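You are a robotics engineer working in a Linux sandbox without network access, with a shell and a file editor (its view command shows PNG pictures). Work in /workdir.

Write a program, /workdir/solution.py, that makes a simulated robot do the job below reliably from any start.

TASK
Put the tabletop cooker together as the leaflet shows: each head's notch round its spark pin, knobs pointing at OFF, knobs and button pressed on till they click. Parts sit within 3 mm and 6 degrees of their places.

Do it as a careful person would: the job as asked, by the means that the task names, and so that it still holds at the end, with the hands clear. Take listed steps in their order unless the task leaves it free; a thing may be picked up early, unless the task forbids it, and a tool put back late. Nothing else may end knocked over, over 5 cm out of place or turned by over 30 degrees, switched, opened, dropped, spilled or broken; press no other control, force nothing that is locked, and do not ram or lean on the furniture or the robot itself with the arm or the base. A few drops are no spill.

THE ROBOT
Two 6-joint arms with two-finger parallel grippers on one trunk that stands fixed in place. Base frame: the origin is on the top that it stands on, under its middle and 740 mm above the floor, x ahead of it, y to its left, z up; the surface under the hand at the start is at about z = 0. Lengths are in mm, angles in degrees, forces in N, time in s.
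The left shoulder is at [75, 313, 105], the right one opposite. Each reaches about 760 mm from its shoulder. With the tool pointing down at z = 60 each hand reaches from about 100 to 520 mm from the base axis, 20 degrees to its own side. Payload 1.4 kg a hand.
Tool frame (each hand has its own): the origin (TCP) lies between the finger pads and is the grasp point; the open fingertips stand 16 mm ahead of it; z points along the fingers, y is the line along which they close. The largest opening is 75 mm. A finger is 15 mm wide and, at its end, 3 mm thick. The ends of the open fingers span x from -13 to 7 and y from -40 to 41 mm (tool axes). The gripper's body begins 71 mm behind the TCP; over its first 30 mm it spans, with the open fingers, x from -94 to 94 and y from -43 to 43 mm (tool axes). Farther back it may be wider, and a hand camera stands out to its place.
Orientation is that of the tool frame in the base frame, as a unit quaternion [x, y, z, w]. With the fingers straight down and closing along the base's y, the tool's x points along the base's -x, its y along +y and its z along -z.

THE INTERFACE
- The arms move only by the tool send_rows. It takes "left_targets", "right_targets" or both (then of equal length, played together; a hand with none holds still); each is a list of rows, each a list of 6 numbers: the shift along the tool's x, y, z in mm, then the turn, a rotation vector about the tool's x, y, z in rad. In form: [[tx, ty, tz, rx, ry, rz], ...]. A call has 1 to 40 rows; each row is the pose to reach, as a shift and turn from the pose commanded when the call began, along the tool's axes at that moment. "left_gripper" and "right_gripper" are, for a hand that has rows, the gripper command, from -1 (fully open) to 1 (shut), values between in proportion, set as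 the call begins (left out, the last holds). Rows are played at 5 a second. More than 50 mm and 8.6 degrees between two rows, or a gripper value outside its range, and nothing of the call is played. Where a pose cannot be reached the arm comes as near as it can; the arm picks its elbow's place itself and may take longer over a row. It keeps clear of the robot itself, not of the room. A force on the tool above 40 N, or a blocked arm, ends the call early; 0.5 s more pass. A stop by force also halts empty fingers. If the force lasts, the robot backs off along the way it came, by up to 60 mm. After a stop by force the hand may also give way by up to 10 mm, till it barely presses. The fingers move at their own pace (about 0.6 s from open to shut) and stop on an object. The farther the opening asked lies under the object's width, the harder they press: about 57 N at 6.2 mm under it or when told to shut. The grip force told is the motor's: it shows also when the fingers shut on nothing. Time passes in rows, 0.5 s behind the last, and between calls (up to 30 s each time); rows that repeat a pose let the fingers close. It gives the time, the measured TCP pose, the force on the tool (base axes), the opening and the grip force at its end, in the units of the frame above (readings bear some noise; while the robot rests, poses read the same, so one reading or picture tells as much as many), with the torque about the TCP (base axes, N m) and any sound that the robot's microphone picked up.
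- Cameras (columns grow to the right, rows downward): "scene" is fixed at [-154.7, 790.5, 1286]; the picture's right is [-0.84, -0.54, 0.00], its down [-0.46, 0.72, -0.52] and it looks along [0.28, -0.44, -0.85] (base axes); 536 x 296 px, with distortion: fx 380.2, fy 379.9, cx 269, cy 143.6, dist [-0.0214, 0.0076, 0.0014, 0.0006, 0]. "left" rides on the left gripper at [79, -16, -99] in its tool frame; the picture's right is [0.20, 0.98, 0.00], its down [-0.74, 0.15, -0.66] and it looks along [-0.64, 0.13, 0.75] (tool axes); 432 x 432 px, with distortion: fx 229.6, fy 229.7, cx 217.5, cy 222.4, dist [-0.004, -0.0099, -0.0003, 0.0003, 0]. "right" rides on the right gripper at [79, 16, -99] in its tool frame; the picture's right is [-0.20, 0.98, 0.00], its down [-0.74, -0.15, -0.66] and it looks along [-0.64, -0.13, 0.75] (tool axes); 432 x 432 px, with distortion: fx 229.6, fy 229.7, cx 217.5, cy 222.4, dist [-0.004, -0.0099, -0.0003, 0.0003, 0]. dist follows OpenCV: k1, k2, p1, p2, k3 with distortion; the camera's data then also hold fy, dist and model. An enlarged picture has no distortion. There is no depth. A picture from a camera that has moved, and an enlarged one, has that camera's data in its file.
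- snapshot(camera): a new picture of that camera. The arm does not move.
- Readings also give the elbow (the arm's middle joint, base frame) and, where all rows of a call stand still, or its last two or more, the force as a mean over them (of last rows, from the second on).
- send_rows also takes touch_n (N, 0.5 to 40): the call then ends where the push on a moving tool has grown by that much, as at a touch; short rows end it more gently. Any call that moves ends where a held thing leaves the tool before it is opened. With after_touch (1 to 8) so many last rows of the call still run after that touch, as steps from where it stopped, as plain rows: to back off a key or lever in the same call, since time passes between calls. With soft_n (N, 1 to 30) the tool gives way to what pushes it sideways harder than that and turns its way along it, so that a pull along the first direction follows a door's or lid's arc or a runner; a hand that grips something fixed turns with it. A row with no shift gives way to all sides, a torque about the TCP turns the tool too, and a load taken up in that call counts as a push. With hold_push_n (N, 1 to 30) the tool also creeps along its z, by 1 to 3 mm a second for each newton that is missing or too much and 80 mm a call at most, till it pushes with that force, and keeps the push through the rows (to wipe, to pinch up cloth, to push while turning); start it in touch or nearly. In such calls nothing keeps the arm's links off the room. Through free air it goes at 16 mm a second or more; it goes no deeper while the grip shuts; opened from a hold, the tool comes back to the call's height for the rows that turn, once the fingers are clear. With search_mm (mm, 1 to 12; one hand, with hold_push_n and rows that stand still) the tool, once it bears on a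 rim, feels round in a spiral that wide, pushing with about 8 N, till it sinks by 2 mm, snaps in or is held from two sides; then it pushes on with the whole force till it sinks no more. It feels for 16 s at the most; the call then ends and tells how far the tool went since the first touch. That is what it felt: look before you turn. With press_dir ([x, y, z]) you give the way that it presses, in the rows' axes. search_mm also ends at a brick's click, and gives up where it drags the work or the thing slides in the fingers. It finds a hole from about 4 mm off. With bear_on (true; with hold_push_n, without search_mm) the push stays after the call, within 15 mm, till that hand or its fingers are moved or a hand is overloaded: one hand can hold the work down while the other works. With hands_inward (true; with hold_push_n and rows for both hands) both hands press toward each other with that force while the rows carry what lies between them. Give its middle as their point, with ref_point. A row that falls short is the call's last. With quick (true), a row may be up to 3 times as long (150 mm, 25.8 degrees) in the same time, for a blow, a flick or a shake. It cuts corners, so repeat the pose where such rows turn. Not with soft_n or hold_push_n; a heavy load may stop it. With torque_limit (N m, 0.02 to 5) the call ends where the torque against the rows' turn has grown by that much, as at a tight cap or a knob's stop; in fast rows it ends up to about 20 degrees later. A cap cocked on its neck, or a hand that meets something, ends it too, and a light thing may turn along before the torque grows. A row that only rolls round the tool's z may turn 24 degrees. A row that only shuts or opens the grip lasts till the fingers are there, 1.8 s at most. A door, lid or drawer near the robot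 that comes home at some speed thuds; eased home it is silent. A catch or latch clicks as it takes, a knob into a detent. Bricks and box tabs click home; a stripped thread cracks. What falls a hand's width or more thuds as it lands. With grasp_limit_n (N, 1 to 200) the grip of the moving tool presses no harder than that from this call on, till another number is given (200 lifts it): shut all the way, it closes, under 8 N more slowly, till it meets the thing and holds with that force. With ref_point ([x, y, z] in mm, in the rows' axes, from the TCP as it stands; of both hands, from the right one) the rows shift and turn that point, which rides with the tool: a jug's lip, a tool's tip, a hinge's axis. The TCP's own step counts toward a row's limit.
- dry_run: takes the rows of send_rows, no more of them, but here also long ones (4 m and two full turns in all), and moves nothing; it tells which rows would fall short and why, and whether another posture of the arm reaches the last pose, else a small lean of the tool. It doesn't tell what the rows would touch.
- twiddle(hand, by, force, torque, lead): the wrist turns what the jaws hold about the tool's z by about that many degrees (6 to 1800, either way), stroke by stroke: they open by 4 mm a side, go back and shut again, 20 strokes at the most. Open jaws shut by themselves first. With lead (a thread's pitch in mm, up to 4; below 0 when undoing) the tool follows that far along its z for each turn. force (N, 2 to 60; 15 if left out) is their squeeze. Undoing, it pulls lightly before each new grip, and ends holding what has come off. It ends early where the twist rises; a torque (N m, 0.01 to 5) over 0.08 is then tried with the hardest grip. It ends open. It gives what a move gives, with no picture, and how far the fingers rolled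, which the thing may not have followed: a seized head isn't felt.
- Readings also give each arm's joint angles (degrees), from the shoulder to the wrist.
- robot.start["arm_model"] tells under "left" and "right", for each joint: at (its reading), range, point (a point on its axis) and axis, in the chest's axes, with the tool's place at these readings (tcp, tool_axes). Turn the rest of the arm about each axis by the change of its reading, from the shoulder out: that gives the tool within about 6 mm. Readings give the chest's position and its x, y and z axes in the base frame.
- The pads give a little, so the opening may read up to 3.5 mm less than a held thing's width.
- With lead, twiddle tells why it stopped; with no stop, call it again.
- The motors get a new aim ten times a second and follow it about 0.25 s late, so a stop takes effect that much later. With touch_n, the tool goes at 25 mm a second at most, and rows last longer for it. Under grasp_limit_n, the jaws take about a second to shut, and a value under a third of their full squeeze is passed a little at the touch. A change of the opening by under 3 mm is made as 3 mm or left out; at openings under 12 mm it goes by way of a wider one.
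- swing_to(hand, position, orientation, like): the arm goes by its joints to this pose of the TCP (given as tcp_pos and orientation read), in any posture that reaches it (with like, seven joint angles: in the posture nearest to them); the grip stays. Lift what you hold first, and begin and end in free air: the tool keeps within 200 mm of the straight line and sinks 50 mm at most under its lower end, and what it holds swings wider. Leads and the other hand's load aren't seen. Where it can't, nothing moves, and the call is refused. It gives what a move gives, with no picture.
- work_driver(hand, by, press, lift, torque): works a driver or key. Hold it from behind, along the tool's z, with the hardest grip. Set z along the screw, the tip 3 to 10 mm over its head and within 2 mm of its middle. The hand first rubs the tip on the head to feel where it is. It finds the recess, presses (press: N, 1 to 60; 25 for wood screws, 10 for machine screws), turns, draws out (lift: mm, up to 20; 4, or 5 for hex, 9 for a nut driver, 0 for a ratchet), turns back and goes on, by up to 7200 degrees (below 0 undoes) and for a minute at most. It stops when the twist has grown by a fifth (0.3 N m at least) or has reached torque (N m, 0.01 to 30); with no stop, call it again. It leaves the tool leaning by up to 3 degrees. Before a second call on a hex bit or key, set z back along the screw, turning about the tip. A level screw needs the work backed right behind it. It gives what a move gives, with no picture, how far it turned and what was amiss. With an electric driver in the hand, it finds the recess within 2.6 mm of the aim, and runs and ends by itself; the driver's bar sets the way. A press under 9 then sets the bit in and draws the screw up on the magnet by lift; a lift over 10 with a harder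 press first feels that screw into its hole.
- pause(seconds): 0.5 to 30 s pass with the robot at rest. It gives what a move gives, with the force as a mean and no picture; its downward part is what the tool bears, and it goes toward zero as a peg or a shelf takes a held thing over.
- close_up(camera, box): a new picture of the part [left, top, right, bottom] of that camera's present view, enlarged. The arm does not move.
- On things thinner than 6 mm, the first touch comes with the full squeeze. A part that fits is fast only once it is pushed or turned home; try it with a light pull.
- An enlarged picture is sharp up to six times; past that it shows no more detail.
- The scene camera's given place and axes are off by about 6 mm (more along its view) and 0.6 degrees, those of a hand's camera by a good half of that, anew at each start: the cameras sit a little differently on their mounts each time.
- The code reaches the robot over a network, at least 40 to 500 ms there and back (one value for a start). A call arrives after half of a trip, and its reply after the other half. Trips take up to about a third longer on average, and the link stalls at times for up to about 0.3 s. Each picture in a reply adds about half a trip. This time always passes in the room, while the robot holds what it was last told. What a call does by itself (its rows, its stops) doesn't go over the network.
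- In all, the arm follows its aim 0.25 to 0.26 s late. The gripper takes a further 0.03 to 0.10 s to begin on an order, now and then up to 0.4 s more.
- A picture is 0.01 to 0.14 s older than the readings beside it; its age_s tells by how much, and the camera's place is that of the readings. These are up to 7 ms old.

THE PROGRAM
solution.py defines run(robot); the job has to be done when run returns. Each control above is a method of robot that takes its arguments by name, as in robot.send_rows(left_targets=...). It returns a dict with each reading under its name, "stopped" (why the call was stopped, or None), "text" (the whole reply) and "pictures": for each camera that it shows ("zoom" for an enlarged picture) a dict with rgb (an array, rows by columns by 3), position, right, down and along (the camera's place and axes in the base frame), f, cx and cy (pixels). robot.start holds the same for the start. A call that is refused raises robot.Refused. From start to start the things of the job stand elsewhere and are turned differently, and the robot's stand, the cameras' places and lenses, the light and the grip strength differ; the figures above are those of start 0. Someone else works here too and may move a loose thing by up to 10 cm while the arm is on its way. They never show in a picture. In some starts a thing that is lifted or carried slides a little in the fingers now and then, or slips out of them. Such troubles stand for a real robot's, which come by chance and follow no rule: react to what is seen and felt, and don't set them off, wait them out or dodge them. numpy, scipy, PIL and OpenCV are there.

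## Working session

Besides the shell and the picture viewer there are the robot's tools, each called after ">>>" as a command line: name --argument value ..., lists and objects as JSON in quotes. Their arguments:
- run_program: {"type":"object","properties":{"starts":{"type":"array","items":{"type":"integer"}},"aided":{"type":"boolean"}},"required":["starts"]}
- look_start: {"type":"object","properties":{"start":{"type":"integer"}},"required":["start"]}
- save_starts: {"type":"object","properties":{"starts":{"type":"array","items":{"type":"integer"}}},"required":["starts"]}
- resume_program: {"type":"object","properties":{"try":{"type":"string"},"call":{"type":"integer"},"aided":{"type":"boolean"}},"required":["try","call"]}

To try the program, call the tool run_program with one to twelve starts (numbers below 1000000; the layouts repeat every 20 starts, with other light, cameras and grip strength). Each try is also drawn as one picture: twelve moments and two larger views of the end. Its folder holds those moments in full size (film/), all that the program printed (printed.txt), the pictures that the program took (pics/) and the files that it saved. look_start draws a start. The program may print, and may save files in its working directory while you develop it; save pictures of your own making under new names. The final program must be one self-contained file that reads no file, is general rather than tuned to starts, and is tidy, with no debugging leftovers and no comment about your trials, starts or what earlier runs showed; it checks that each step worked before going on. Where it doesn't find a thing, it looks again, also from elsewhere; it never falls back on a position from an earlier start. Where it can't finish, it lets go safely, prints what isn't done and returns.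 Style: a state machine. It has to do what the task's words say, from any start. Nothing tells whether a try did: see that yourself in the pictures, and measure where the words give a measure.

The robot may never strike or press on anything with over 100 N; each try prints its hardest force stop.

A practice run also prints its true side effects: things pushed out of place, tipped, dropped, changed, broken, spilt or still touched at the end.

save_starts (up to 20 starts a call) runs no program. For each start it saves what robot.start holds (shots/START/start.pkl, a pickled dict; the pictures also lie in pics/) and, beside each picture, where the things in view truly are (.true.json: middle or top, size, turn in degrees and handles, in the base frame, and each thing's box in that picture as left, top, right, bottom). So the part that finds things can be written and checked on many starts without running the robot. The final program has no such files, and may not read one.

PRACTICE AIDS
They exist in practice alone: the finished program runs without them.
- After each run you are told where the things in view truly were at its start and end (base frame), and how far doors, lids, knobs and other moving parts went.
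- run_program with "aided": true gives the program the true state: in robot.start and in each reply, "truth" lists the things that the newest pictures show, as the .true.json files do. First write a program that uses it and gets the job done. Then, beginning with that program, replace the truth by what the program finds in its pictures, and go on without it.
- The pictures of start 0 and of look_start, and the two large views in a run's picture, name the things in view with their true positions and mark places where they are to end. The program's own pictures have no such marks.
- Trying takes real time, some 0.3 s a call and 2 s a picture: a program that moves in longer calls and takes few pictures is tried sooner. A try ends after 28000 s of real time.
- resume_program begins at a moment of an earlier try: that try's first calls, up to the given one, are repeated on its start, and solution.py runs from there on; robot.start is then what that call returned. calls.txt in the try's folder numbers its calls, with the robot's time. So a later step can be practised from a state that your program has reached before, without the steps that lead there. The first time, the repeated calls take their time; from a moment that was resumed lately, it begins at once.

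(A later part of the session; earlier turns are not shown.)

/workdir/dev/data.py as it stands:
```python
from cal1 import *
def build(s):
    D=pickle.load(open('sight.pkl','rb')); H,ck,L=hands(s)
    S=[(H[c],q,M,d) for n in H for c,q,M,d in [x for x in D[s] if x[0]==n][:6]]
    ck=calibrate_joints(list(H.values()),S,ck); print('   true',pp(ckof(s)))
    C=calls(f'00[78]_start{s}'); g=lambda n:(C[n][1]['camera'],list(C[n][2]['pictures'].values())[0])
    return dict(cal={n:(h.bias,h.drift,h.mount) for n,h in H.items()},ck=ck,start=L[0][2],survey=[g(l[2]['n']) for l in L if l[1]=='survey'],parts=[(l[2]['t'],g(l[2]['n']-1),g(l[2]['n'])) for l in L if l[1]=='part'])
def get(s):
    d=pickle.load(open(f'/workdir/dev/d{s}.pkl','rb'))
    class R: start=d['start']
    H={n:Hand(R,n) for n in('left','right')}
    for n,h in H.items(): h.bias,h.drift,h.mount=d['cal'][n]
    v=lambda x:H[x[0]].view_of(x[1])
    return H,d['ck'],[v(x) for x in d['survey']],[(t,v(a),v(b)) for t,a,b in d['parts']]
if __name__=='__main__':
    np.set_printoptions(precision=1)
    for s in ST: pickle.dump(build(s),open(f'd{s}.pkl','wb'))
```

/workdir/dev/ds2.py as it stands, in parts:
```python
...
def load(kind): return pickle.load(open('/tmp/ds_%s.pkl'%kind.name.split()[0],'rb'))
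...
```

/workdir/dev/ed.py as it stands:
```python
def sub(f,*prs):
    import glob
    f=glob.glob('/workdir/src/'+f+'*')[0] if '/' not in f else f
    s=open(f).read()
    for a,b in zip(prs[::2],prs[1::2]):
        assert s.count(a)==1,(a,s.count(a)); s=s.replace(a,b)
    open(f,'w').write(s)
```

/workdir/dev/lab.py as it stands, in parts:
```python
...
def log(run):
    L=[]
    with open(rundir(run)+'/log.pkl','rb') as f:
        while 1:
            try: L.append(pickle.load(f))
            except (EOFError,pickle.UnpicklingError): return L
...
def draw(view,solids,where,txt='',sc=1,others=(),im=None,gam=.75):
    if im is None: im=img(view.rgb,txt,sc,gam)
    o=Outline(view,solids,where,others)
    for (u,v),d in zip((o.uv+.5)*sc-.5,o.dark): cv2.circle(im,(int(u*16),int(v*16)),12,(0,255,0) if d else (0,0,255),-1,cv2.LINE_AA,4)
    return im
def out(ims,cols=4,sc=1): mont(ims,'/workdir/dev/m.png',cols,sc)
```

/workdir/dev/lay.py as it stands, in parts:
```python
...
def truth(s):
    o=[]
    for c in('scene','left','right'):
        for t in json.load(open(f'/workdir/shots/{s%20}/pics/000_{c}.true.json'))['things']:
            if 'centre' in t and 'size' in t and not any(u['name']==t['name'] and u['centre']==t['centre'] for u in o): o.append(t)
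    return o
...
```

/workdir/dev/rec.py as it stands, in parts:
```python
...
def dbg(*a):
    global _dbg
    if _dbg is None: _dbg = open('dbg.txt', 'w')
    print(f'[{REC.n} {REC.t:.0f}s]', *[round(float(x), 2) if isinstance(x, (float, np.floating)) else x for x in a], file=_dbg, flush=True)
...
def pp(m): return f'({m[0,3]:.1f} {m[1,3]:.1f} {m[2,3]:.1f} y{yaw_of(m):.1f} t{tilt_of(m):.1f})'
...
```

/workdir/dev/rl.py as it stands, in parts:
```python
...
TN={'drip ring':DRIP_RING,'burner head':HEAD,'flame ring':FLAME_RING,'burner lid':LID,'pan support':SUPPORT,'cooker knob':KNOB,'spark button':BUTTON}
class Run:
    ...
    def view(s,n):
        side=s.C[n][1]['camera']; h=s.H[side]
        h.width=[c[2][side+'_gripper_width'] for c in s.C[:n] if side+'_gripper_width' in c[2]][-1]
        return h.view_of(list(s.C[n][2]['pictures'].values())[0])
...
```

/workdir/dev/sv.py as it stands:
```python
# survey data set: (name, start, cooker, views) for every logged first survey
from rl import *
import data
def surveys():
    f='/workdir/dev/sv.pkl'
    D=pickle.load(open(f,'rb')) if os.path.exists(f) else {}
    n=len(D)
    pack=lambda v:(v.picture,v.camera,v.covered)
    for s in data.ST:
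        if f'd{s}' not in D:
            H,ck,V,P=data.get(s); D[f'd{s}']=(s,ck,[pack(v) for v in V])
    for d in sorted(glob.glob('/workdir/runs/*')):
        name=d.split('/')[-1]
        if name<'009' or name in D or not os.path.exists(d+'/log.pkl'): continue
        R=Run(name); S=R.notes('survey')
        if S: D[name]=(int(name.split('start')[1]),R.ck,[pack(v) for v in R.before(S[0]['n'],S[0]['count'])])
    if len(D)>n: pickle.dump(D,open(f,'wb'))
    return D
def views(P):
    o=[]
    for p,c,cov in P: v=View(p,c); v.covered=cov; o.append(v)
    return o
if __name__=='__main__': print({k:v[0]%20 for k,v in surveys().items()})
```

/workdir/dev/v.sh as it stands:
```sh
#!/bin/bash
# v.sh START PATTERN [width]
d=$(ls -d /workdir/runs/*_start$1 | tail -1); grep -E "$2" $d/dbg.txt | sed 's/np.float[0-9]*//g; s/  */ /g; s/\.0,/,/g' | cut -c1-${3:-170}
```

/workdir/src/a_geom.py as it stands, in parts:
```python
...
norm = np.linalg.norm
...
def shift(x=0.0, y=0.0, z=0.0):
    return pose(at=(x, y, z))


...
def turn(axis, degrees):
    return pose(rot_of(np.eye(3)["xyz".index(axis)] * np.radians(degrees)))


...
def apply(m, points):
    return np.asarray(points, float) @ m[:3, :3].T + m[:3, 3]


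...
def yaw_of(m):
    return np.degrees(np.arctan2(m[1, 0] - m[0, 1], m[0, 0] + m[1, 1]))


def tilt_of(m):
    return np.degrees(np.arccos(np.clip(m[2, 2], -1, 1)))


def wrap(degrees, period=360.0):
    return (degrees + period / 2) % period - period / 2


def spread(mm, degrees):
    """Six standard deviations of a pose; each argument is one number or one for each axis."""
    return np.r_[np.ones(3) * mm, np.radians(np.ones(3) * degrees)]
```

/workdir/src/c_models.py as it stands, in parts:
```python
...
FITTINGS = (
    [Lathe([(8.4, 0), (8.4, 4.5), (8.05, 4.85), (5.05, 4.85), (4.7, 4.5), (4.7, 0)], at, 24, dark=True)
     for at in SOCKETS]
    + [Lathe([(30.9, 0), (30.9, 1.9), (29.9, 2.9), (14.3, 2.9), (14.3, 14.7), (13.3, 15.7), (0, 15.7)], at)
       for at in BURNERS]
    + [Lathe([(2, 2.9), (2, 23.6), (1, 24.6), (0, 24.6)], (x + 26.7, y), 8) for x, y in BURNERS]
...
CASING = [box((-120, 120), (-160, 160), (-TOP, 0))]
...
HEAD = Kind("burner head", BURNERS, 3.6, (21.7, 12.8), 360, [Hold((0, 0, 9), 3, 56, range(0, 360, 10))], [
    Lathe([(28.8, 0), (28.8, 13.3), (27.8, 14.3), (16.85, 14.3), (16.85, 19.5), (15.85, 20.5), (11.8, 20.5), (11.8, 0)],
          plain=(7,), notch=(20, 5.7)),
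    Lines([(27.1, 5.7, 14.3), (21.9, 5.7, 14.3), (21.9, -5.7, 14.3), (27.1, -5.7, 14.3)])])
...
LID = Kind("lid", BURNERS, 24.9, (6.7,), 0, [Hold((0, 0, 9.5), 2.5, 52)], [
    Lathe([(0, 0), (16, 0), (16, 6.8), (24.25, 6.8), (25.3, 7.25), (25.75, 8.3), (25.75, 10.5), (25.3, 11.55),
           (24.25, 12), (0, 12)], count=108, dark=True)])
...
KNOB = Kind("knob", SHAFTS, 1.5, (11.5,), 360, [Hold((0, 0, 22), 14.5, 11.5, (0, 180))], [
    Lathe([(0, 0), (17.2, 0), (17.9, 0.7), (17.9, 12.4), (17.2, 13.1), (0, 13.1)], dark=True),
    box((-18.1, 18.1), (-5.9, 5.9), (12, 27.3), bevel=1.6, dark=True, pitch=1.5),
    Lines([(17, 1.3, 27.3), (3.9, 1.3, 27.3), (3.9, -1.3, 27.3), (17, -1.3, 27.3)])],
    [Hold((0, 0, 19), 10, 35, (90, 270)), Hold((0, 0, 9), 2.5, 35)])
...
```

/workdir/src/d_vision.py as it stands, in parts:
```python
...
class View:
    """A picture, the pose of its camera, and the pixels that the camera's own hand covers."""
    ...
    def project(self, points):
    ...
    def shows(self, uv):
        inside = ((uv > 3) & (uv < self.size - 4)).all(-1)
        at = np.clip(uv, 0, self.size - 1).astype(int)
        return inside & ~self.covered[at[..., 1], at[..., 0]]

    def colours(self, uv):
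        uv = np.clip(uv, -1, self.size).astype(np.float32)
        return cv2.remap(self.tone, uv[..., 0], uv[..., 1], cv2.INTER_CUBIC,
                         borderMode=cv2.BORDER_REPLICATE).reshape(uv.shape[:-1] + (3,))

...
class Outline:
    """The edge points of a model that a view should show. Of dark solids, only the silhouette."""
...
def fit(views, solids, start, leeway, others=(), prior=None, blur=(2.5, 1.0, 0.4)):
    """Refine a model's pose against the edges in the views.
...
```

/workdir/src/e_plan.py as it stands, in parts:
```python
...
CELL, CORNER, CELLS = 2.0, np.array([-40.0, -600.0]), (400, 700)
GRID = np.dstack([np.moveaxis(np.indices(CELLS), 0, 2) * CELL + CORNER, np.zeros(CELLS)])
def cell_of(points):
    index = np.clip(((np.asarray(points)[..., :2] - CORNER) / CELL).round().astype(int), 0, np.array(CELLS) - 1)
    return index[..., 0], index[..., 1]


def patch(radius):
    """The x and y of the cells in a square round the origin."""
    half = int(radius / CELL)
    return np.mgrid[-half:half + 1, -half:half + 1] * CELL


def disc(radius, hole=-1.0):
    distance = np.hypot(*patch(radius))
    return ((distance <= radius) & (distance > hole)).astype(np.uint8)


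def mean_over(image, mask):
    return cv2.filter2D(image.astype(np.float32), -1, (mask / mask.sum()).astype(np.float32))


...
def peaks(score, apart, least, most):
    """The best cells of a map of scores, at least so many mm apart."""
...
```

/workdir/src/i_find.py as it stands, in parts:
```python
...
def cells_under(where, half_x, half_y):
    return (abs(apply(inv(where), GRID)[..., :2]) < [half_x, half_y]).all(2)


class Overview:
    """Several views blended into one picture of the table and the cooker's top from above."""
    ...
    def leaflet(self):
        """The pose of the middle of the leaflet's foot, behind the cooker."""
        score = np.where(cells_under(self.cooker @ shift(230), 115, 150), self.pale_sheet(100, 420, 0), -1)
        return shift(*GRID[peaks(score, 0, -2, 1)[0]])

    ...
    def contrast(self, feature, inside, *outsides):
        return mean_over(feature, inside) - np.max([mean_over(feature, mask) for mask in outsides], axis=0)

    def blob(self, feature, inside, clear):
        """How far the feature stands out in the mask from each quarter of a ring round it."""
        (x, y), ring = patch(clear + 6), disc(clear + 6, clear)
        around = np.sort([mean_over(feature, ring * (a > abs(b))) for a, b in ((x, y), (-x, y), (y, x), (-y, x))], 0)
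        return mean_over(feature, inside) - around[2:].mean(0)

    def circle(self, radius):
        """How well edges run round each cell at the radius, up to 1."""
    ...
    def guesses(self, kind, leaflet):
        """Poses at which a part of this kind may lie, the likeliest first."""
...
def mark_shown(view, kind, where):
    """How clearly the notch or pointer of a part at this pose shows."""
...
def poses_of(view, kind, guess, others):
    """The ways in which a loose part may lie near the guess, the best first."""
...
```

```bash
cd /workdir/dev; export OMP_NUM_THREADS=1 OPENBLAS_NUM_THREADS=1; cat > det2.py <<'E'
from sv import *
from multiprocessing import Pool
D=surveys()
EXTRA={'d10':[('burner lid',227,-159)],'d31':[('drip ring',224,523),('flame ring',209,-228)],'d13':[('flame ring',275,-97)]}
NT={v.name:k for k,v in TN.items()}
def tr(name):
    T=[(t['name'],*t['centre'][:2]) for t in truth(D[name][0]) if t['name'] in TN]+EXTRA.get(name,[])
    return T
def one(name):
    s,ck,P=D[name]; o=Overview(views(P),ck); lf=o.leaflet(); T=tr(name); res={}
    for n,k in TN.items():
        if len(sys.argv)>1 and k.name not in sys.argv[1:]: continue
        r=[]
        for g in o.guesses(k,lf):
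            t=min(T,key=lambda t:norm(g[:2,3]-t[1:])); d=norm(g[:2,3]-t[1:])
            r.append((int(100*o.score[cell_of(g[:3,3])]),('*' if t[0]==n else t[0].split()[-1][0]) if d<20 else 'C' if g[2,3]>30 else '?'))
        res[n]=r
    return res
if __name__=='__main__':
    R=Pool(2).map(one,list(D))
    for n,k in TN.items():
        if n not in R[0]: continue
        print('##',n)
        for name,r in zip(D,R):
            r=r[n]; tags=''.join(t for _,t in r)
            if not tags.startswith('*'*len(k.seats)): print(f'  {name:12s}',' '.join(f'{a}{b}' for a,b in r))
E
time python3 det2.py
```

```text
## drip ring
## burner head
## flame ring
  012_start13  40? 39* 12?
  015_start11  53* 53?
## burner lid
  d25          90* 82k 74k 69r 66r 59* 51h 51? 43? 41r 35? 35?
  d10          85* 72r 70h 69* 68k 67r 64k 59C 51h 49C 45? 40?
  d13          79k 70* 70* 69r 63k 58r 47? 47C 35? 33h 32? 32C
  d16          115* 92k 79k 75* 49h 47h 41? 37r 37r 36? 35C 34?
  d39          96k 95* 83k 59* 54C 48r 36C 35? 35r 34h 33? 33?
  d47          104* 55r 55k 53k 49r 49* 46h 45? 37? 35? 35C 32?
  011_start1   111* 78k 77k 72* 54r 48h 45r 39? 36h 36? 36? 35?
  012_start1   111* 76k 74k 73* 52r 47h 44r 39? 37h 36? 36? 34?
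  012_start10  86? 78* 71r 68k 68h 64r 63k 57C 50h 47C 43? 43?
  012_start13  82* 81k 67* 65r 52? 52k 44? 40? 40C 31? 30? 27?
  013_start14  83k 75* 72k 63* 54r 38? 37? 37? 35h 34h 30C 29?
  013_start20  115* 77r 60k 59k 52h 45? 45r 45h 35C 32* 32? 31?
  013_start3   109* 90? 90k 73k 54r 51h 48r 46h 39? 37? 36? 29C
  013_start7   109* 75k 73k 69* 64r 59r 50h 50? 45? 40? 39C 37?
  015_start11  79k 78* 71k 65* 40? 37? 36h 35C 32? 31? 31? 27?
  015_start18  74k 66k 61r 56r 54h 52* 50h 49* 45? 40r 34C 34?
  015_start28  115* 71k 70r 69? 62h 61r 52* 41C 40h 37? 36? 36?
  015_start59  112* 83k 68k 50r 47h 42C 41? 39h 34r 31? 31? 30?
  015_start9   112* 102? 74k 57k 54? 52h 50? 45? 43r 43? 38r 38C
## pan support
## cooker knob
  d0           76* 46h 38? 38* 37h 36l 35? 35? 34C 32? 31r 31C
  d25          63* 53h 42r 42C 41* 39? 39C 38? 37r 36l 35? 35l
  d31          59* 52h 47* 40h 33? 33? 32? 30l 28l 27C 27r 25?
  d47          55l 53h 50* 45* 39h 38? 36? 34? 31? 31? 31? 31C
  012_start0   75* 47h 40* 36h 36? 36l 36? 32r 32C 30l 29? 29?
  012_start4   62* 59l 58* 56h 54l 50h 41? 37? 36? 35r 34? 34?
  013_start5   53* 49h 48* 38? 38? 36h 36r 36l 32? 32? 31C 30C
  013_start6   86* 55h 47h 42* 41? 33C 32? 31C 31C 29? 29? 28?
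  015_start28  66? 65* 62h 43l 38h 38r 37? 37? 36r 33? 30? 29?
  015_start9   69* 54h 54* 45h 36? 36? 35r 33? 33l 32? 30? 28C
## spark button
real	1m53.971s
user	3m0.680s
sys	0m4.063s
```

```bash
cd /workdir/dev; export OMP_NUM_THREADS=1 OPENBLAS_NUM_THREADS=1; cat > det3.py <<'E'
from rl import *
from multiprocessing import Pool
EXTRA={'d10':[('burner lid',227,-159)],'d31':[('drip ring',224,523),('flame ring',209,-228)],'d13':[('flame ring',275,-97)]}
EX={10:[('burner lid',227,-159)],11:[('flame ring',209,-228)],13:[('flame ring',275,-97)]}
def mk(name):
    s,ck,P=D[name]; o=Overview(views(P),ck); return dict(o.__dict__),o.leaflet(),[(t['name'],*t['centre'][:2]) for t in truth(s) if t['name'] in TN]+EXTRA.get(name,[])+EX.get(s%20,[])
if not os.path.exists('ov.pkl'):
    from sv import surveys,views
    D=surveys(); pickle.dump(dict(zip(D,Pool(2).map(mk,list(D)))),open('ov.pkl','wb'))
OV={}
for name,(d,lf,T) in pickle.load(open('ov.pkl','rb')).items():
    o=Overview.__new__(Overview); o.__dict__.update(d); OV[name]=(o,lf,T)
def rank(name,n,fn):
    o,lf,T=OV[name]; score=fn(o)
    seen=(mean_over(o.shown,disc(30))>0.85)&(GRID[...,0]>105)&~cells_under(lf@shift(310),300,210)&cells_under(o.cooker,340,580)
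    r=[]
    for c in peaks(np.where(seen,score,0),36,0.02,10):
        p=GRID[c][:2]; t=min(T,key=lambda t:norm(p-t[1:])); d=norm(p-t[1:])
        r.append((int(100*score[c]),('*' if t[0]==n else t[0].split()[-1][0]) if d<20 else 'C' if o.on_cooker[c] else '?',p))
    return r
def report(n,fn,verbose=True):
    bad=0
    for name in OV:
        r=rank(name,n,fn); tags=''.join(t[1] for t in r); k=len(TN[n].seats)
        pos=[i for i,t in enumerate(tags) if t=='*']; last=pos[k-1] if len(pos)>=k else 15
        bad+=last+1-k
        if verbose and last>=k: print(f'  {name:12s}',' '.join(f'{a}{b}' for a,b,_ in r[:last+2]),[p for a,b,p in r[:2] if b=='?'])
    print('bad',bad)
E
cat > q2.py <<'E'
from det3 import *
report('burner lid',lambda o:o.circle(26))
E
time python3 q2.py
```

```text
Still running in the background as job /tmp/bash_jobs.1000/c3a478583634 (pid 4958).
```

```bash
ps aux --sort=-%cpu | head -6; free -m; ls -la /workdir/dev/*.pkl | tail -22; cat /tmp/bash_jobs.1000/c3a478583634/std*
```

```text
USER       PID %CPU %MEM    VSZ   RSS TTY      STAT START   TIME COMMAND
root         1  0.5  0.3  65828 13940 ?        S<Ll 05:19   1:09 /process_api --firecracker-init --addr 0.0.0.0:2024 --max-ws-buffer-size 32768 --block-local-connections --log-vsock-port 5002 --control-vsock-port 5001 --listen-vsock-port 2024 --tcp-readiness-only --auth-required
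root       404  0.4  0.0      0     0 ?        I    05:19   0:55 [kdamond.0]
root      4407  0.0  0.0      0     0 ?        I    08:14   0:01 [kworker/0:1-virtio_vsock]
               total        used        free      shared  buff/cache   available
Mem:            3984         854        3169          13         168        3130
Swap:              0           0           0
-rw-r--r-- 1 agent agent     17055 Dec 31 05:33 /workdir/dev/ck.pkl
-rw-r--r-- 1 agent agent  31307865 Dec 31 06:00 /workdir/dev/d0.pkl
-rw-r--r-- 1 agent agent  29066021 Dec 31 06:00 /workdir/dev/d10.pkl
-rw-r--r-- 1 agent agent  31307858 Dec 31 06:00 /workdir/dev/d12.pkl
-rw-r--r-- 1 agent agent  30187341 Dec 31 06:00 /workdir/dev/d13.pkl
-rw-r--r-- 1 agent agent  31307859 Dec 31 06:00 /workdir/dev/d16.pkl
-rw-r--r-- 1 agent agent  31307861 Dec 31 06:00 /workdir/dev/d2.pkl
-rw-r--r-- 1 agent agent  31307858 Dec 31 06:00 /workdir/dev/d24.pkl
-rw-r--r-- 1 agent agent  31307854 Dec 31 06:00 /workdir/dev/d25.pkl
-rw-r--r-- 1 agent agent  29066030 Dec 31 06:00 /workdir/dev/d31.pkl
-rw-r--r-- 1 agent agent  31307856 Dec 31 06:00 /workdir/dev/d39.pkl
-rw-r--r-- 1 agent agent  31307855 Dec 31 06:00 /workdir/dev/d47.pkl
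-rw-r--r-- 1 agent agent     58869 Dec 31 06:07 /workdir/dev/ex1.pkl
-rw-r--r-- 1 agent agent       439 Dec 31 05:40 /workdir/dev/fing.pkl
-rw-r--r-- 1 agent agent 176109896 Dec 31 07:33 /workdir/dev/lid.pkl
-rw-r--r-- 1 agent agent    105089 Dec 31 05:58 /workdir/dev/sight.pkl
-rw-r--r-- 1 agent agent 437901482 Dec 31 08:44 /workdir/dev/sv.pkl
```

```bash
kill -- -$(cat /tmp/bash_jobs.1000/c3a478583634/pid); cd /workdir/dev; export OMP_NUM_THREADS=1 OPENBLAS_NUM_THREADS=1; rm -f ov.pkl; time timeout 300 python3 det3.py; time timeout 200 python3 q2.py
```

```text
  d0           95r 92* 83* 79r []
  d12          95* 94r 92r 89* 64h []
  d2           90r 90r 89* 89* 70h []
  d24          91r 84* 83* 80r []
  d25          92r 87* 83r 71r 69h 66C 65k 64h 61C 52r []
  d10          87r 86r 85* 79* 70h []
  d31          83* 82r 81* 80r []
  d13          89r 88r 79* 75* 67h []
  d16          91r 86r 86* 83* 71h []
  d39          93r 93r 76r 74k 74* 72* 71h []
  d47          89r 85r 76* 72* 68h []
  010_start17  93r 93r 90* 90* 67r []
  010_start2   90r 89r 88* 87* 69h []
  011_start1   92r 90r 84* 82* 68h []
  011_start17  93r 93* 91* 91r []
  011_start2   94* 90r 88* 87r []
  012_start0   93r 86* 83* 80r []
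  012_start1   92r 90r 83* 80* 69r []
  012_start10  88r 85r 83* 82* 71r []
  012_start12  94* 91r 89r 87* 66h []
  012_start13  89r 88* 84r 78* 67h []
  012_start4   92r 86* 82r 82* 67r []
  013_start14  89* 88r 81* 73r []
  013_start20  90r 87r 86* 75r 68* 65h []
  013_start3   94? 93r 89r 84* 68k 68r 65h 63h 59C 58C [array([ 260., -164.])]
  013_start5   89r 86* 80r 67r 64h 60h 58* 56r []
  013_start6   93r 88r 87* 83* 70r []
  013_start7   89r 87r 80* 73r 71* 66h []
  015_start11  89r 87* 77* 77r []
  015_start15  90r 83r 77* 76r 71* 62h []
  015_start18  88r 87r 80* 70* 67h []
  015_start26  93r 90r 82* 82* 74h []
  015_start28  89r 89r 86* 74* 66r []
  015_start36  90r 90* 86* 78r []
  015_start59  92r 90r 83* 79* 66k []
  015_start9   95* 94? 92r 86r 72r 68h 64r 63? 61C 61? [array([ 270., -124.])]
bad 107
real	0m38.958s
user	1m1.876s
sys	0m6.296s

real	0m3.809s
user	0m3.356s
sys	0m0.408s
```

```bash
cd /workdir/dev; export OMP_NUM_THREADS=1 OPENBLAS_NUM_THREADS=1; cat > q2.py <<'E'
from det3 import *
EX2={'013_start3':[('burner lid',260,-164)],'015_start9':[('burner lid',270,-124)]}
for n in EX2: OV[n][2].extend(EX2[n])
def busy(o,r):
    gx, gy = (cv2.Sobel(o.colours, -1, *order) / 8 for order in ((0, 1), (1, 0)))
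    e=abs(((gx + 1j * gy) ** 2).sum(2)); return mean_over(e/(e+0.003),disc(r))
for w in (0.3,0.5,0.7):
    report('burner lid',lambda o:o.circle(26)-w*busy(o,18),w==0.5)
report('burner lid',lambda o:o.circle(26)-0.5*busy(o,18)-0.3*np.maximum(0,o.circle(53)),True)
print('knob')
report('cooker knob',lambda o:o.blob(-o.light, disc(15), 24) / 2,0)
report('cooker knob',lambda o:o.blob(-o.light, disc(17), 24) / 2-0.5*np.maximum(0,o.circle(28)),0)
report('cooker knob',lambda o:o.blob(-o.light, disc(18,10), 24) / 2,0)
report('cooker knob',lambda o:o.blob(-o.light-.3*np.maximum(o.warm,0), disc(18,10), 24) / 2,0)
report('cooker knob',lambda o:o.blob(-o.light-.3*np.maximum(o.warm,0), disc(18,10), 24) / 2+.3*o.circle(19),1)
E
time timeout 300 python3 q2.py
```

```text
bad 67
  d2           64r 56r 55* 53* 46r []
  d25          68r 50* 46r 41r 38? 36r 35C 35? 30? 27C []
  d10          51* 43r 42r 41r 41* 40? []
  d31          57r 51* 47r 41* 39r []
  d13          52r 51r 44r 43r 40* 39* 37? []
  d16          67r 58* 55* 49r []
  d39          53r 48* 47r 45r 38C 33? 33* 33k []
  d47          59* 43r 42r 39? 39* 37? []
  010_start17  64r 62* 62r 60* 48r []
  010_start2   63r 60r 54* 53* 45r []
  011_start1   65r 59r 56* 55* 47r []
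  011_start17  64* 64r 62* 59r []
  011_start2   64r 62r 59* 54* 45r []
  012_start1   67r 59r 55* 53* 47r []
  012_start10  47* 46r 45* 43r []
  012_start13  56r 53* 49r 45r 39* 39? []
  012_start4   69* 65r 51* 46r []
  013_start14  56* 44r 44r 41* 35r []
  013_start20  65* 54r 51? 50r 45r 42r 36? 33* 33? []
  013_start3   70* 65r 59* 50r []
  013_start5   64r 53* 48r 45r 42? 36r 30? 29s 27C 25C []
  013_start6   69r 59* 55* 48r []
  013_start7   62* 45? 44r 42r 39r 39? 35? 33* 32? [array([230., 304.])]
  015_start11  63r 53* 42r 38* 34? []
  015_start15  75r 60* 58* 45r []
  015_start18  60r 49* 43* 43r []
  015_start26  67r 51? 48r 47* 47* 44? [array([ 382., -284.])]
  015_start28  66* 65r 46* 44r []
  015_start36  64r 60* 55* 55r []
  015_start9   62* 61r 59* 49r []
bad 90
bad 184
  d25          50* 48r 42r 38? 36r 35C 35? 29? 27C 25C []
  d10          46* 42r 41r 40? 39* 32C []
  d13          40r 40* 39r 37? 31C 31? 31* 31r []
  d39          48* 46r 44r 37C 31* 31? []
  d47          59* 43r 39? 39* 39r []
  012_start10  43* 43r 42* 40r []
  012_start13  46* 42r 39* 36? []
  013_start14  56* 43r 41* 34? []
  013_start20  64* 44? 42r 37r 36? 33? 32r 32? 29r 29* [array([502., 506.])]
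  013_start5   53* 43r 43r 42? 35r 30? 26r 26C 25C 25C []
  013_start7   62* 45? 42r 39r 39? 35? 32* 31? [array([230., 304.])]
  015_start11  50* 45r 39r 37* 32C []
  015_start26  51? 47* 45r 44* 43r [array([ 382., -284.])]
bad 61
knob
bad 27
bad 55
bad 21
bad 21
  d24          93* 65l 60* 54h []
  d47          70l 61* 58* 38r []
  012_start0   91* 54l 53* 46h []
  012_start4   81* 71l 68l 65* 48? []
  015_start28  89? 87* 57l 40r 39r 38h 37? 35C 31? 31l [array([ 540., -186.])]
bad 19
real	0m39.169s
user	0m36.466s
sys	0m2.440s
```

```bash
cd /workdir/dev; export OMP_NUM_THREADS=1 OPENBLAS_NUM_THREADS=1; cat > q2.py <<'E'
from det3 import *
EX2={'013_start3':[('burner lid',260,-164)],'015_start9':[('burner lid',270,-124)]}
for n in EX2: OV[n][2].extend(EX2[n])
import functools
@functools.lru_cache(None)
def F(o): return o.circle(26),o.circle(25),o.circle(53),o.blob(-o.light - 0.3 * np.maximum(o.warm, 0), disc(22, 12), 30),o.contrast(o.yellow, disc(23, 17), disc(35, 29))
for i in (0,1):
  for a,b in ((0.2,0.3),(0.35,0.3),(0.35,0.5),(0.5,0.5)):
    print(i,a,b,end=' '); report('burner lid',lambda o:F(o)[i]+a*F(o)[3]-b*np.maximum(0,F(o)[2])-np.maximum(0,F(o)[4]),(i,a,b)==(1,0.35,0.5))
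E
time timeout 300 python3 q2.py
```

```text
0 0.2 0.3 bad 29
0 0.35 0.3 bad 42
0 0.35 0.5 bad 43
0 0.5 0.5 bad 48
1 0.2 0.3 bad 50
1 0.35 0.3 bad 54
1 0.35 0.5   d25          99r 98* 96k 89k 85r 71* 70C []
  d10          98r 97r 96* 87k 86* 84k []
  d13          97r 97k 94* 88r 88k 70* 61C []
  d16          136* 110k 96k 81* 75r []
  d39          113k 110* 98k 84C 82r 74* 73r []
  d47          133* 89r 85r 80* 73h []
  010_start17  99* 99k 95* 87r []
  012_start10  97r 97r 96* 93* 85k []
  012_start13  100k 99r 97* 89* 80r []
  013_start14  99* 92k 89r 89* 83k []
  013_start20  137* 97r 82k 78k 76r 72h 68h 63C 58* 54? []
  013_start7   136* 98k 94k 93r 90r 86* 79C []
  015_start11  101* 96k 92k 85* 68C []
  015_start18  91k 89k 88r 87r 78* 76h 69h 61* 61C []
  015_start26  105* 101r 100* 95k []
  015_start28  139* 101r 95k 92r 90? 78h 71h 70* 67C []
  015_start36  141* 115k 100* 90k []
  015_start59  142* 98k 87* 86r []
bad 54
1 0.5 0.5 bad 68
real	0m17.121s
user	0m16.716s
sys	0m0.379s
```

```bash
cd /workdir/dev; export OMP_NUM_THREADS=1 OPENBLAS_NUM_THREADS=1; cat > q2.py <<'E'
from det3 import *
EX2={'013_start3':[('burner lid',260,-164)],'015_start9':[('burner lid',270,-124)]}
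for n in EX2: OV[n][2].extend(EX2[n])
import functools
@functools.lru_cache(None)
def F(o): return o.circle(26),o.circle(27),o.circle(53),o.blob(-o.light, disc(22, 12), 30),o.contrast(o.yellow, disc(23, 17), disc(35, 29))
for i in (0,1):
  for a,b,c in ((0.1,0.3,1),(0.2,0.3,2),(0.1,0.3,2),(0.1,0,2),(0,0,2),(0,0,0)):
    print(i,a,b,c,end=' '); report('burner lid',lambda o:F(o)[i]+a*F(o)[3]-b*np.maximum(0,F(o)[2])-c*np.maximum(0,F(o)[4]),(i,a,b,c)==(1,0.1,0,2))
E
time timeout 300 python3 q2.py
```

```text
0 0.1 0.3 1 bad 27
0 0.2 0.3 2 bad 37
0 0.1 0.3 2 bad 24
0 0.1 0 2 bad 30
0 0 0 2 bad 23
0 0 0 0 bad 81
1 0.1 0.3 1 bad 29
1 0.2 0.3 2 bad 31
1 0.1 0.3 2 bad 26
1 0.1 0 2   d25          99* 87r 76r 75k 68h 65C 64h 63C 60k 55r []
  d13          81r 80* 78* 76r []
  d39          83* 81k 76r 74* 74C []
  d47          88* 78r 76r 70h 68* 66h []
  012_start13  97* 84r 75h 74* 70r []
  013_start5   98* 77r 70h 66h 63r 62* 59r []
  013_start7   90* 81r 73r 69h 67h 66* 64r []
  015_start18  78* 78r 74r 71* 69h []
  015_start26  90r 88* 85* 78r []
  015_start28  94* 85r 75r 72* 71h []
bad 35
1 0 0 2 bad 45
1 0 0 0 bad 89
real	0m22.438s
user	0m21.498s
sys	0m0.783s
```

```bash
cd /workdir/dev; export OMP_NUM_THREADS=1 OPENBLAS_NUM_THREADS=1; ./v.sh 11 'examine knob|again|SETBACK|plan knob' 190 | head; cat > exs.py <<'E'
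# data set of all first 'examine' pictures: (run, n, kind, guess, view, cooker, rating)
from rl import *
import re
def load():
    f='/workdir/dev/exs.pkl'; D=pickle.load(open(f,'rb')) if os.path.exists(f) else {}; n0=len(D)
    for d in sorted(glob.glob('/workdir/runs/*')):
        name=d.split('/')[-1]
        if name<'012' or name in D or not os.path.exists(d+'/dbg.txt') or not os.path.exists(d+'/log.pkl'): continue
        L=[re.match(r'\[(\d+) \d+s\] examine (\D+) \((\S+) (\S+) (\S+) y(\S+) ',l) for l in open(d+'/dbg.txt')]; L=[m for m in L if m]
        D[name]=[]
        if not L: continue
        R=Run(name)
        for m in L:
            v=R.view(int(m[1])); D[name].append((int(m[1]),m[2],shift(*map(float,m.groups()[2:5]))@turn('z',float(m[6])),(v.picture,v.camera,v.covered),R.ck))
    if len(D)>n0: pickle.dump(D,open(f,'wb'))
    return D
def mkview(p): v=View(p[0],p[1]); v.covered=p[2]; return v
def label(name,g):
    t=min([t for t in truth(int(name.split('start')[1])) if t['name'] in TN],key=lambda t:norm(g[:2,3]-t['centre'][:2]))
    return t if norm(g[:2,3]-t['centre'][:2])<20 else None
if __name__=='__main__': D=load(); print(sum(map(len,D.values())))
E
timeout 500 python3 exs.py; cat > q3.py <<'E'
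from exs import *
D=load(); ims=[]
for n,k,g,p,ck in D['015_start11']:
    if n==99:
        v=mkview(p)
        for f in poses_of(v,KNOB,g,[(CASING,ck)]): ims.append(draw(v,KNOB.solids,f.pose,f'{f.support:.2f} {mark_shown(v,KNOB,f.pose):.2f} y{yaw_of(f.pose):.0f} t{tilt_of(f.pose):.0f}',.55)); print(pp(f.pose))
        print(label('015_start11',g))
out(ims,5)
E
timeout 100 python3 q3.py
```

```text
[83 111s] examine knob (484.0 -172.0 9.0 y0.0 t0.0) [((0.85), '(487.5 -170.8 6.7 y-3.7 t0.8)'), ((0.85), '(487.5 -170.8 6.7 y-3.8 t0.8)')]
[95 131s] again [((0.91), '(332.9 -255.8 5.3 y-0.0 t1.1)'), ((0.91), '(332.9 -255.8 5.3 y0.0 t1.1)'), ((0.91), '(332.9 -255.8 5.3 y-0.0 t1.1)'), ((0.91), '(332.9 -255.8 5.3 y0.2 t1.1)'), ((0
[99 139s] examine knob (512.0 322.0 9.0 y0.0 t0.0) [((0.28), '(517.8 319.6 7.7 y86.7 t25.1)'), ((0.27), '(515.9 319.6 5.3 y-94.1 t5.3)')]
[103 147s] again [((0.91), '(230.7 339.6 7.4 y0.1 t0.3)'), ((0.91), '(230.7 339.6 7.4 y-0.0 t0.3)'), ((0.91), '(230.7 339.6 7.4 y0.0 t0.3)'), ((0.91), '(230.7 339.6 7.4 y0.1 t0.3)'), ((0.91)
[105 151s] examine knob (504.0 -534.0 9.0 y0.0 t0.0) [((0.15), '(503.3 -531.8 3.9 y-175.2 t28.3)'), ((0.14), '(517.0 -548.5 15.8 y50.4 t35.0)')]
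[107 155s] examine knob (538.0 486.0 9.0 y0.0 t0.0) [((0.21), '(529.4 485.1 8.5 y92.3 t14.3)'), ((0.2), '(537.7 479.9 -2.3 y78.7 t2.8)')]
[109 160s] examine knob (296.0 256.0 9.0 y0.0 t0.0) [((0.17), '(296.7 253.2 6.2 y-61.3 t25.5)'), ((0.15), '(303.8 275.1 6.4 y91.2 t27.7)')]
[111 164s] examine knob (436.0 106.0 56.0 y0.0 t0.0) [((0.23), '(430.8 114.8 68.0 y85.4 t40.0)'), ((0.21), '(445.8 112.2 51.6 y63.9 t33.8)')]
[472 554s] SETBACK a knob is not in view
[512 602s] examine knob (512.0 322.0 9.0 y0.0 t0.0) [((0.29), '(515.7 319.9 4.7 y-93.3 t5.3)'), ((0.28), '(515.7 319.9 4.8 y-93.4 t5.4)')]
346
(515.9 319.6 5.2 y-94.1 t5.4)
(515.9 319.6 5.3 y-94.1 t5.3)
(517.8 319.6 7.7 y86.7 t25.1)
(518.4 320.2 6.0 y101.0 t22.5)
(504.6 320.0 23.4 y-89.7 t15.7)
{'name': 'cooker knob', 'centre': [511.0, 320.0, 24.0], 'size': [33.0, 36.0, 27.0], 'yaw': -157.0, 'tilt': 0, 'foot_top_z': [10.0, 37.0], 'box': [256, 82, 263, 89]}
```

View /workdir/dev/m.png

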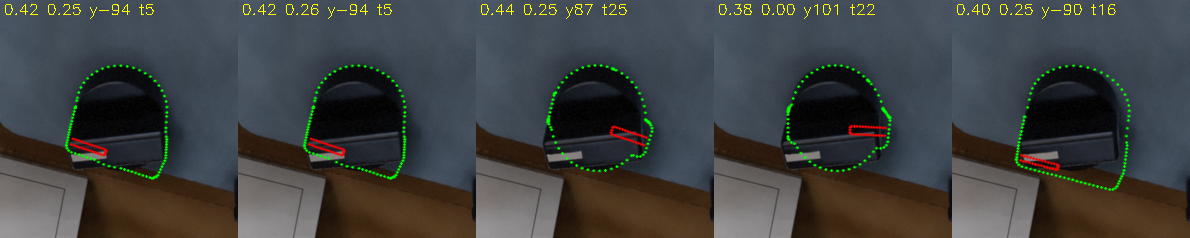

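```bash
cd /workdir/dev; export OMP_NUM_THREADS=1 OPENBLAS_NUM_THREADS=1; python3 - <<'E'
from ed import sub
sub('i_','''        yaws = {HEAD: range(0, 360, 3), KNOB: (0, 180)}.get(kind, [0])
        where = max((found.pose @ turn("z", yaw) for yaw in yaws), key=lambda m: mark_shown(view, kind, m))
        yield fit([view], kind.solids, where, spread(5, 5), others, blur=(1.5, 0.8, 0.4))
''','''        yaws = sorted(range(0, 360, 3), key=lambda yaw: abs(wrap(yaw, 180))) if kind.period == 360 else [0]
        where = max((found.pose @ turn("z", yaw) for yaw in yaws), key=lambda m: mark_shown(view, kind, m))
        yield fit([view], kind.solids, where, spread(5, 5), others, blur=(2.0, 1.5, 0.8, 0.4))
''',
'''    """How clearly the notch or pointer of a part at this pose shows."""
''','''    """How clearly a part at this pose shows what tells it from others: its pointer, plain top or notch."""
''',
'''    return Outline(view, kind.solids[-1:], where)''','''    if kind is LID:
        x, y = patch(22)
        light = np.log(np.maximum(view.colours(view.project(apply(where, np.dstack([x, y, 0 * x + 12])))), 0) + 15)
        return float(np.clip(2 - np.percentile(abs(cv2.Laplacian(light, -1))[np.hypot(x, y) < 20], 90) / 0.15, 0, 1))
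    return Outline(view, kind.solids[-1:], where)''',
'''            score = self.blob(-self.light - 0.3 * np.maximum(self.warm, 0), disc(22, 12), 30)
            score = np.minimum(score, self.circle(26) + 0.2 * score)
''','''            score = self.circle(26) + self.blob(-self.light, disc(22, 12), 30) / 5 - np.maximum(self.circle(53), 0) / 3 - brass
''',
'''        yaws = np.zeros(CELLS)
        if kind is DRIP''','''        yaws, brass = np.zeros(CELLS), np.maximum(self.contrast(self.yellow, disc(23, 17), disc(35, 29)), 0)
        if kind is DRIP''',
'''self.blob(-self.light, disc(9), 16)) - np.maximum(
                self.contrast(self.yellow, disc(23, 17), disc(35, 29)), 0)''','''self.blob(-self.light, disc(9), 16)) - brass''',
'self.blob(-self.light, disc(15), 24) / 2','self.blob(-self.light, disc(18, 10), 24) / 2 + self.circle(19) / 4')
E
cat > ex2.py <<'E'
from exs import *
from multiprocessing import Pool
D=load(); J=[(name,i) for name in D for i,e in enumerate(D[name]) if e[1] in sys.argv[1:]]
def rough(view,where):
    x, y = patch(22)
    light = np.log(np.maximum(view.colours(view.project(apply(where, np.dstack([x, y, 0 * x + 12])))), 0) + 15)
    return np.percentile(abs(cv2.Laplacian(light, -1))[np.hypot(x, y) < 20], 90)
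def one(j):
    name,i=j; n,k,g,p,ck=D[name][i]; v=mkview(p); k=KN[k]; t=label(name,g)
    r=[(f.support*(.5+.5*mark_shown(v,k,f.pose)),f.support,f.pose) for f in poses_of(v,k,g,[(CASING+FITTINGS,ck)]) if f.count>25]
    r=max(r,key=lambda e:e[0]) if r else (0,0,g)
    ok=t is not None and TN[t['name']] is k
    return k.name,ok,name,n,r[0],r[1],rough(v,r[2]),(tilt_of(r[2])-t['tilt'] if ok else 0),(wrap(yaw_of(r[2])-t['yaw']-90,k.period) if ok and k.period else 0)
if __name__=='__main__':
    R=Pool(2).map(one,J)
    for k in sys.argv[1:]:
        for ok in (True,False):
            A=sorted([r for r in R if r[:2]==(k,ok)],key=lambda r:r[4]*(1 if ok else -1))
            print(k,ok,len(A),'rough',np.percentile([a[6] for a in A],[0,50,100]) if A else '', 'max err',np.abs([a[7:] for a in A]).max(0) if A else '')
            for a in A[:6]: print('    ',a[2],a[3],np.array(a[4:]))
E
time timeout 550 python3 ex2.py lid knob
```

```text
lid True 43 rough [0.08 0.14 0.52] max err [24.63  0.  ]
     013_start5 98 [ 0.25  0.51  0.41 -3.18  0.  ]
     012_start4 89 [ 0.44  0.89  0.52 -0.85  0.  ]
     015_start36 79 [ 0.45  0.9   0.4  -0.82  0.  ]
     015_start18 97 [0.45 0.91 0.32 1.14 0.  ]
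     012_start12 89 [0.46 0.91 0.33 1.13 0.  ]
     015_start15 83 [ 0.5   0.86  0.28 -0.29  0.  ]
lid False 35 rough [0.16 0.89 2.89] max err [0 0]
     013_start3 391 [0.87 0.91 0.16 0.   0.  ]
     013_start3 89 [0.86 0.91 0.17 0.   0.  ]
     012_start1 348 [0.81 0.84 0.16 0.   0.  ]
     015_start9 95 [0.75 0.91 0.2  0.   0.  ]
     012_start1 405 [0.7  0.91 0.22 0.   0.  ]
     013_start5 400 [0.63 0.91 0.24 0.   0.  ]
knob True 46 rough [0.35 1.21 1.91] max err [4.51 3.87]
     015_start11 618 [0.62 0.62 1.48 2.99 0.34]
     015_start11 99 [0.62 0.62 1.21 0.22 0.02]
     015_start11 555 [ 0.62  0.62  1.49  0.23 -0.16]
     013_start14 103 [0.63 0.63 0.9  2.17 1.16]
     015_start11 512 [0.63 0.63 1.16 0.34 0.15]
     015_start11 658 [ 0.64  0.64  1.53  0.46 -0.2 ]
knob False 39 rough [0.11 1.38 2.5 ] max err [0 0]
     015_start15 551 [0.87 0.87 2.29 0.   0.  ]
     015_start26 468 [0.86 0.86 1.39 0.   0.  ]
     015_start28 473 [0.85 0.85 1.42 0.   0.  ]
     012_start13 510 [0.82 0.82 1.47 0.   0.  ]
     012_start10 487 [0.82 0.82 1.51 0.   0.  ]
     015_start36 454 [0.82 0.82 1.64 0.   0.  ]
real	1m19.112s
user	2m34.010s
sys	0m0.559s
```

```bash
cd /workdir/dev; export OMP_NUM_THREADS=1 OPENBLAS_NUM_THREADS=1; cat > ex3.py <<'E'
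from exs import *
from multiprocessing import Pool
D=load(); J=[(name,i) for name in D for i,e in enumerate(D[name]) if e[1]=='lid']
def rough(view,where):
    x, y = np.mgrid[-24:24.1:0.5, -24:24.1:0.5]
    top = cv2.GaussianBlur(view.colours(view.project(apply(where, np.dstack([x, y, 0 * x + 12])))).mean(2), (0, 0), 2)
    g=np.hypot(*np.gradient(np.log(top+30),0.5))[np.hypot(x, y) < 20]
    return np.percentile(g,[80,90,97])*100
def one(j):
    name,i=j; n,k,g,p,ck=D[name][i]; v=mkview(p); k=KN[k]; t=label(name,g)
    f=max(poses_of(v,k,g,[(CASING+FITTINGS,ck)]),key=lambda f:f.support)
    return name,n,t and t['name'],g[2,3],f.support,rough(v,f.pose)
if __name__=='__main__':
    R=sorted([r for r in Pool(2).map(one,J) if r[4]>.45],key=lambda r:r[5][1])
    for r in R[-20:]: print(*r[:4],round(r[4],2),r[5])
E
time timeout 550 python3 ex3.py
```

```text
012_start13 91 burner lid 9.0 0.89 [2.91 3.18 3.56]
015_start11 93 burner lid 9.0 0.91 [2.12 3.19 4.04]
015_start18 97 burner lid 9.0 0.91 [2.95 3.27 3.74]
012_start13 85 burner lid 9.0 0.91 [3.13 3.36 3.69]
013_start5 470 burner head 10.0 0.91 [2.81 3.37 4.12]
015_start26 79 burner lid 9.0 0.91 [2.56 3.46 4.34]
013_start5 400 burner head 10.0 0.91 [2.99 3.52 4.55]
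013_start5 94 burner lid 9.0 0.92 [3.25 3.54 4.  ]
013_start20 143 burner lid 9.0 0.91 [3.33 3.55 3.9 ]
013_start14 93 burner lid 9.0 0.91 [3.04 4.05 5.27]
013_start7 93 burner lid 9.0 0.91 [2.49 4.33 5.67]
012_start10 89 burner lid 9.0 0.91 [3.03 4.37 5.36]
015_start36 95 burner lid 9.0 0.91 [2.97 4.64 5.46]
012_start10 85 None 9.0 0.9 [3.57 4.7  5.61]
015_start11 101 burner lid 9.0 0.91 [3.25 4.77 5.63]
015_start9 95 None 9.0 0.91 [3.51 5.08 5.73]
012_start12 85 burner lid 9.0 0.92 [2.38 5.4  6.99]
012_start12 89 burner lid 9.0 0.91 [2.15 5.48 6.94]
015_start59 101 None 56.0 0.81 [10.87 16.34 25.65]
015_start59 371 None 56.0 0.47 [30.78 40.66 49.32]
real	0m20.509s
user	0m39.317s
sys	0m0.389s
```

```bash
cd /workdir/dev; export OMP_NUM_THREADS=1 OPENBLAS_NUM_THREADS=1; python3 - <<'E'
from rl import *
import json
A=collections.defaultdict(list)
for s in range(20):
    T=truth(s); c=[t for t in T if 'cooker' in t['name'] and 'knob' not in t['name']][0]
    for t in T:
        if t['name'] not in TN: A[t['name']].append((s,*(np.array(t['centre'][:2])-c['centre'][:2]).astype(int).tolist(),[int(x) for x in t['size']]))
    A['_ck'].append((s,*c['centre'][:2]))
for k,v in A.items(): print(k,len(v),v[:20 if k=='_ck' else 5])
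E
python3 st.py 015 | cut -c1-220
```

```text
tabletop cooker 20 [(0, 0, 0, [320, 256, 81]), (1, 0, 0, [320, 256, 81]), (2, 0, 0, [320, 256, 81]), (3, 0, 0, [320, 256, 81]), (4, 0, 0, [320, 256, 81])]
drying board 40 [(0, -5, -321, [250, 320, 10]), (0, 15, 315, [250, 320, 10]), (1, 29, -311, [250, 320, 10]), (1, 29, 319, [250, 320, 10]), (2, -47, -330, [250, 320, 10])]
_ck 20 [(0, 358.0, 130.0), (1, 344.0, 76.0), (2, 381.0, 87.0), (3, 370.0, 75.0), (4, 358.0, 130.0), (5, 391.0, 75.0), (6, 331.0, 125.0), (7, 373.0, 87.0), (8, 358.0, 80.0), (9, 358.0, 130.0), (10, 358.0, 80.0), (11, 358.0, 80.0), (12, 379.0, 225.0), (13, 313.0, 128.0), (14, 374.0, 78.0), (15, 337.0, 191.0), (16, 349.0, 39.0), (17, 351.0, 85.0), (18, 345.0, 70.0), (19, 358.0, -20.0)]
cooker leaflet 4 [(3, 273, 5, [420, 193, 265]), (8, 285, 0, [420, 193, 265]), (10, 285, 0, [420, 193, 265]), (11, 287, 23, [420, 193, 265])]
015/15 [515 632s pan support slide 1 [-7.5, -0.9, -2.1, 0.5, -1.9, -0.7]
015/15 [518 635s pan support slide 2 [5.6, 0.6, 1.9, -0.2, 0.8, 0.2]
015/36 [374 484s pan support slide 1 [-2.7, 0.2, 3.1, 0.1, -4.3, 0.1]
015/36 [411 530s pan support slide 2 [-2.8, -0.1, 4.4, 0.1, -4.5, 0.0]
015/59 [386 481s lid slide 1 [-6.4, 1.2, -8.9, 4.4, -5.6, -0.9]
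015/59 [392 487s lid slide 3 [-0.8, -0.4, 1.0, 0.9, -2.9, -0.3]
015/59 [395 490s lid slide 4 [-0.5, -0.1, -2.3, -0.3, -8.0, -0.2]
drip ring    16 check [ 0.24 -0.05  0.04] max [1.2 0.5 0.5 0.3 0.5 0.4] sup 0.81 | low way [-0.45  0.   -0.35] | depth -0.9 0.4 | pre 0.72 sight [0.69 0.53] aims 5.2 8
burner head  16 check [-0.18 -0.1   0.17] max [0.9 0.7 0.6 0.4 0.7 1. ] sup 0.81 | low way [-0.1   0.2   0.15] | depth -1.1 -0.1 | pre 0.74 sight [0.68 0.54] aims 4.8 6
flame ring   16 check [-0.13 -0.29  0.28] max [1.  0.9 0.6 0.5 0.6 0.2] sup 0.8 | low way [-0.45  0.3  -0.2 ] | depth -0.7 0.5 | pre 0.77 sight [0.75 0.57] aims 3.8 6
lid          14 check [-0.35 -0.04  0.4 ] max [1.  1.  0.8 0.6 0.8 0.4] sup 0.52 | low way [0.2  0.05 0.  ] | depth -1.4 0.2 | pre 0.54 sight [0.5  0.56] aims 4.0 6
pan support  14 check [ 0.09 -0.19  0.07] max [0.5 0.6 0.3 0.1 0.2 0.3] sup 0.62 | low way [-0.25  0.05 -0.3 ] | depth -0.8 1.0 | pre 0.11 sight [0.54 0.45] aims 4.4 6
knob         14 check [-0.23  0.09 -0.21] max [0.7 0.6 0.7 0.4 0.7 0.9] sup 0.76 | low way [ 0.15  0.   -1.05] | depth 0.4 1.2 | pre 0.6 sight [0.64 0.61] aims 3.6 5
spark button 7 check [-0.23  0.04  0.2 ] max [0.4 0.3 0.9 0.3 0.4 0.2] sup 0.86 | low way [ 0.8 -0.3 -2.5] | depth 1.3 2.3 | pre 0.75 sight [0.62 0.57] aims 3.4 6
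```

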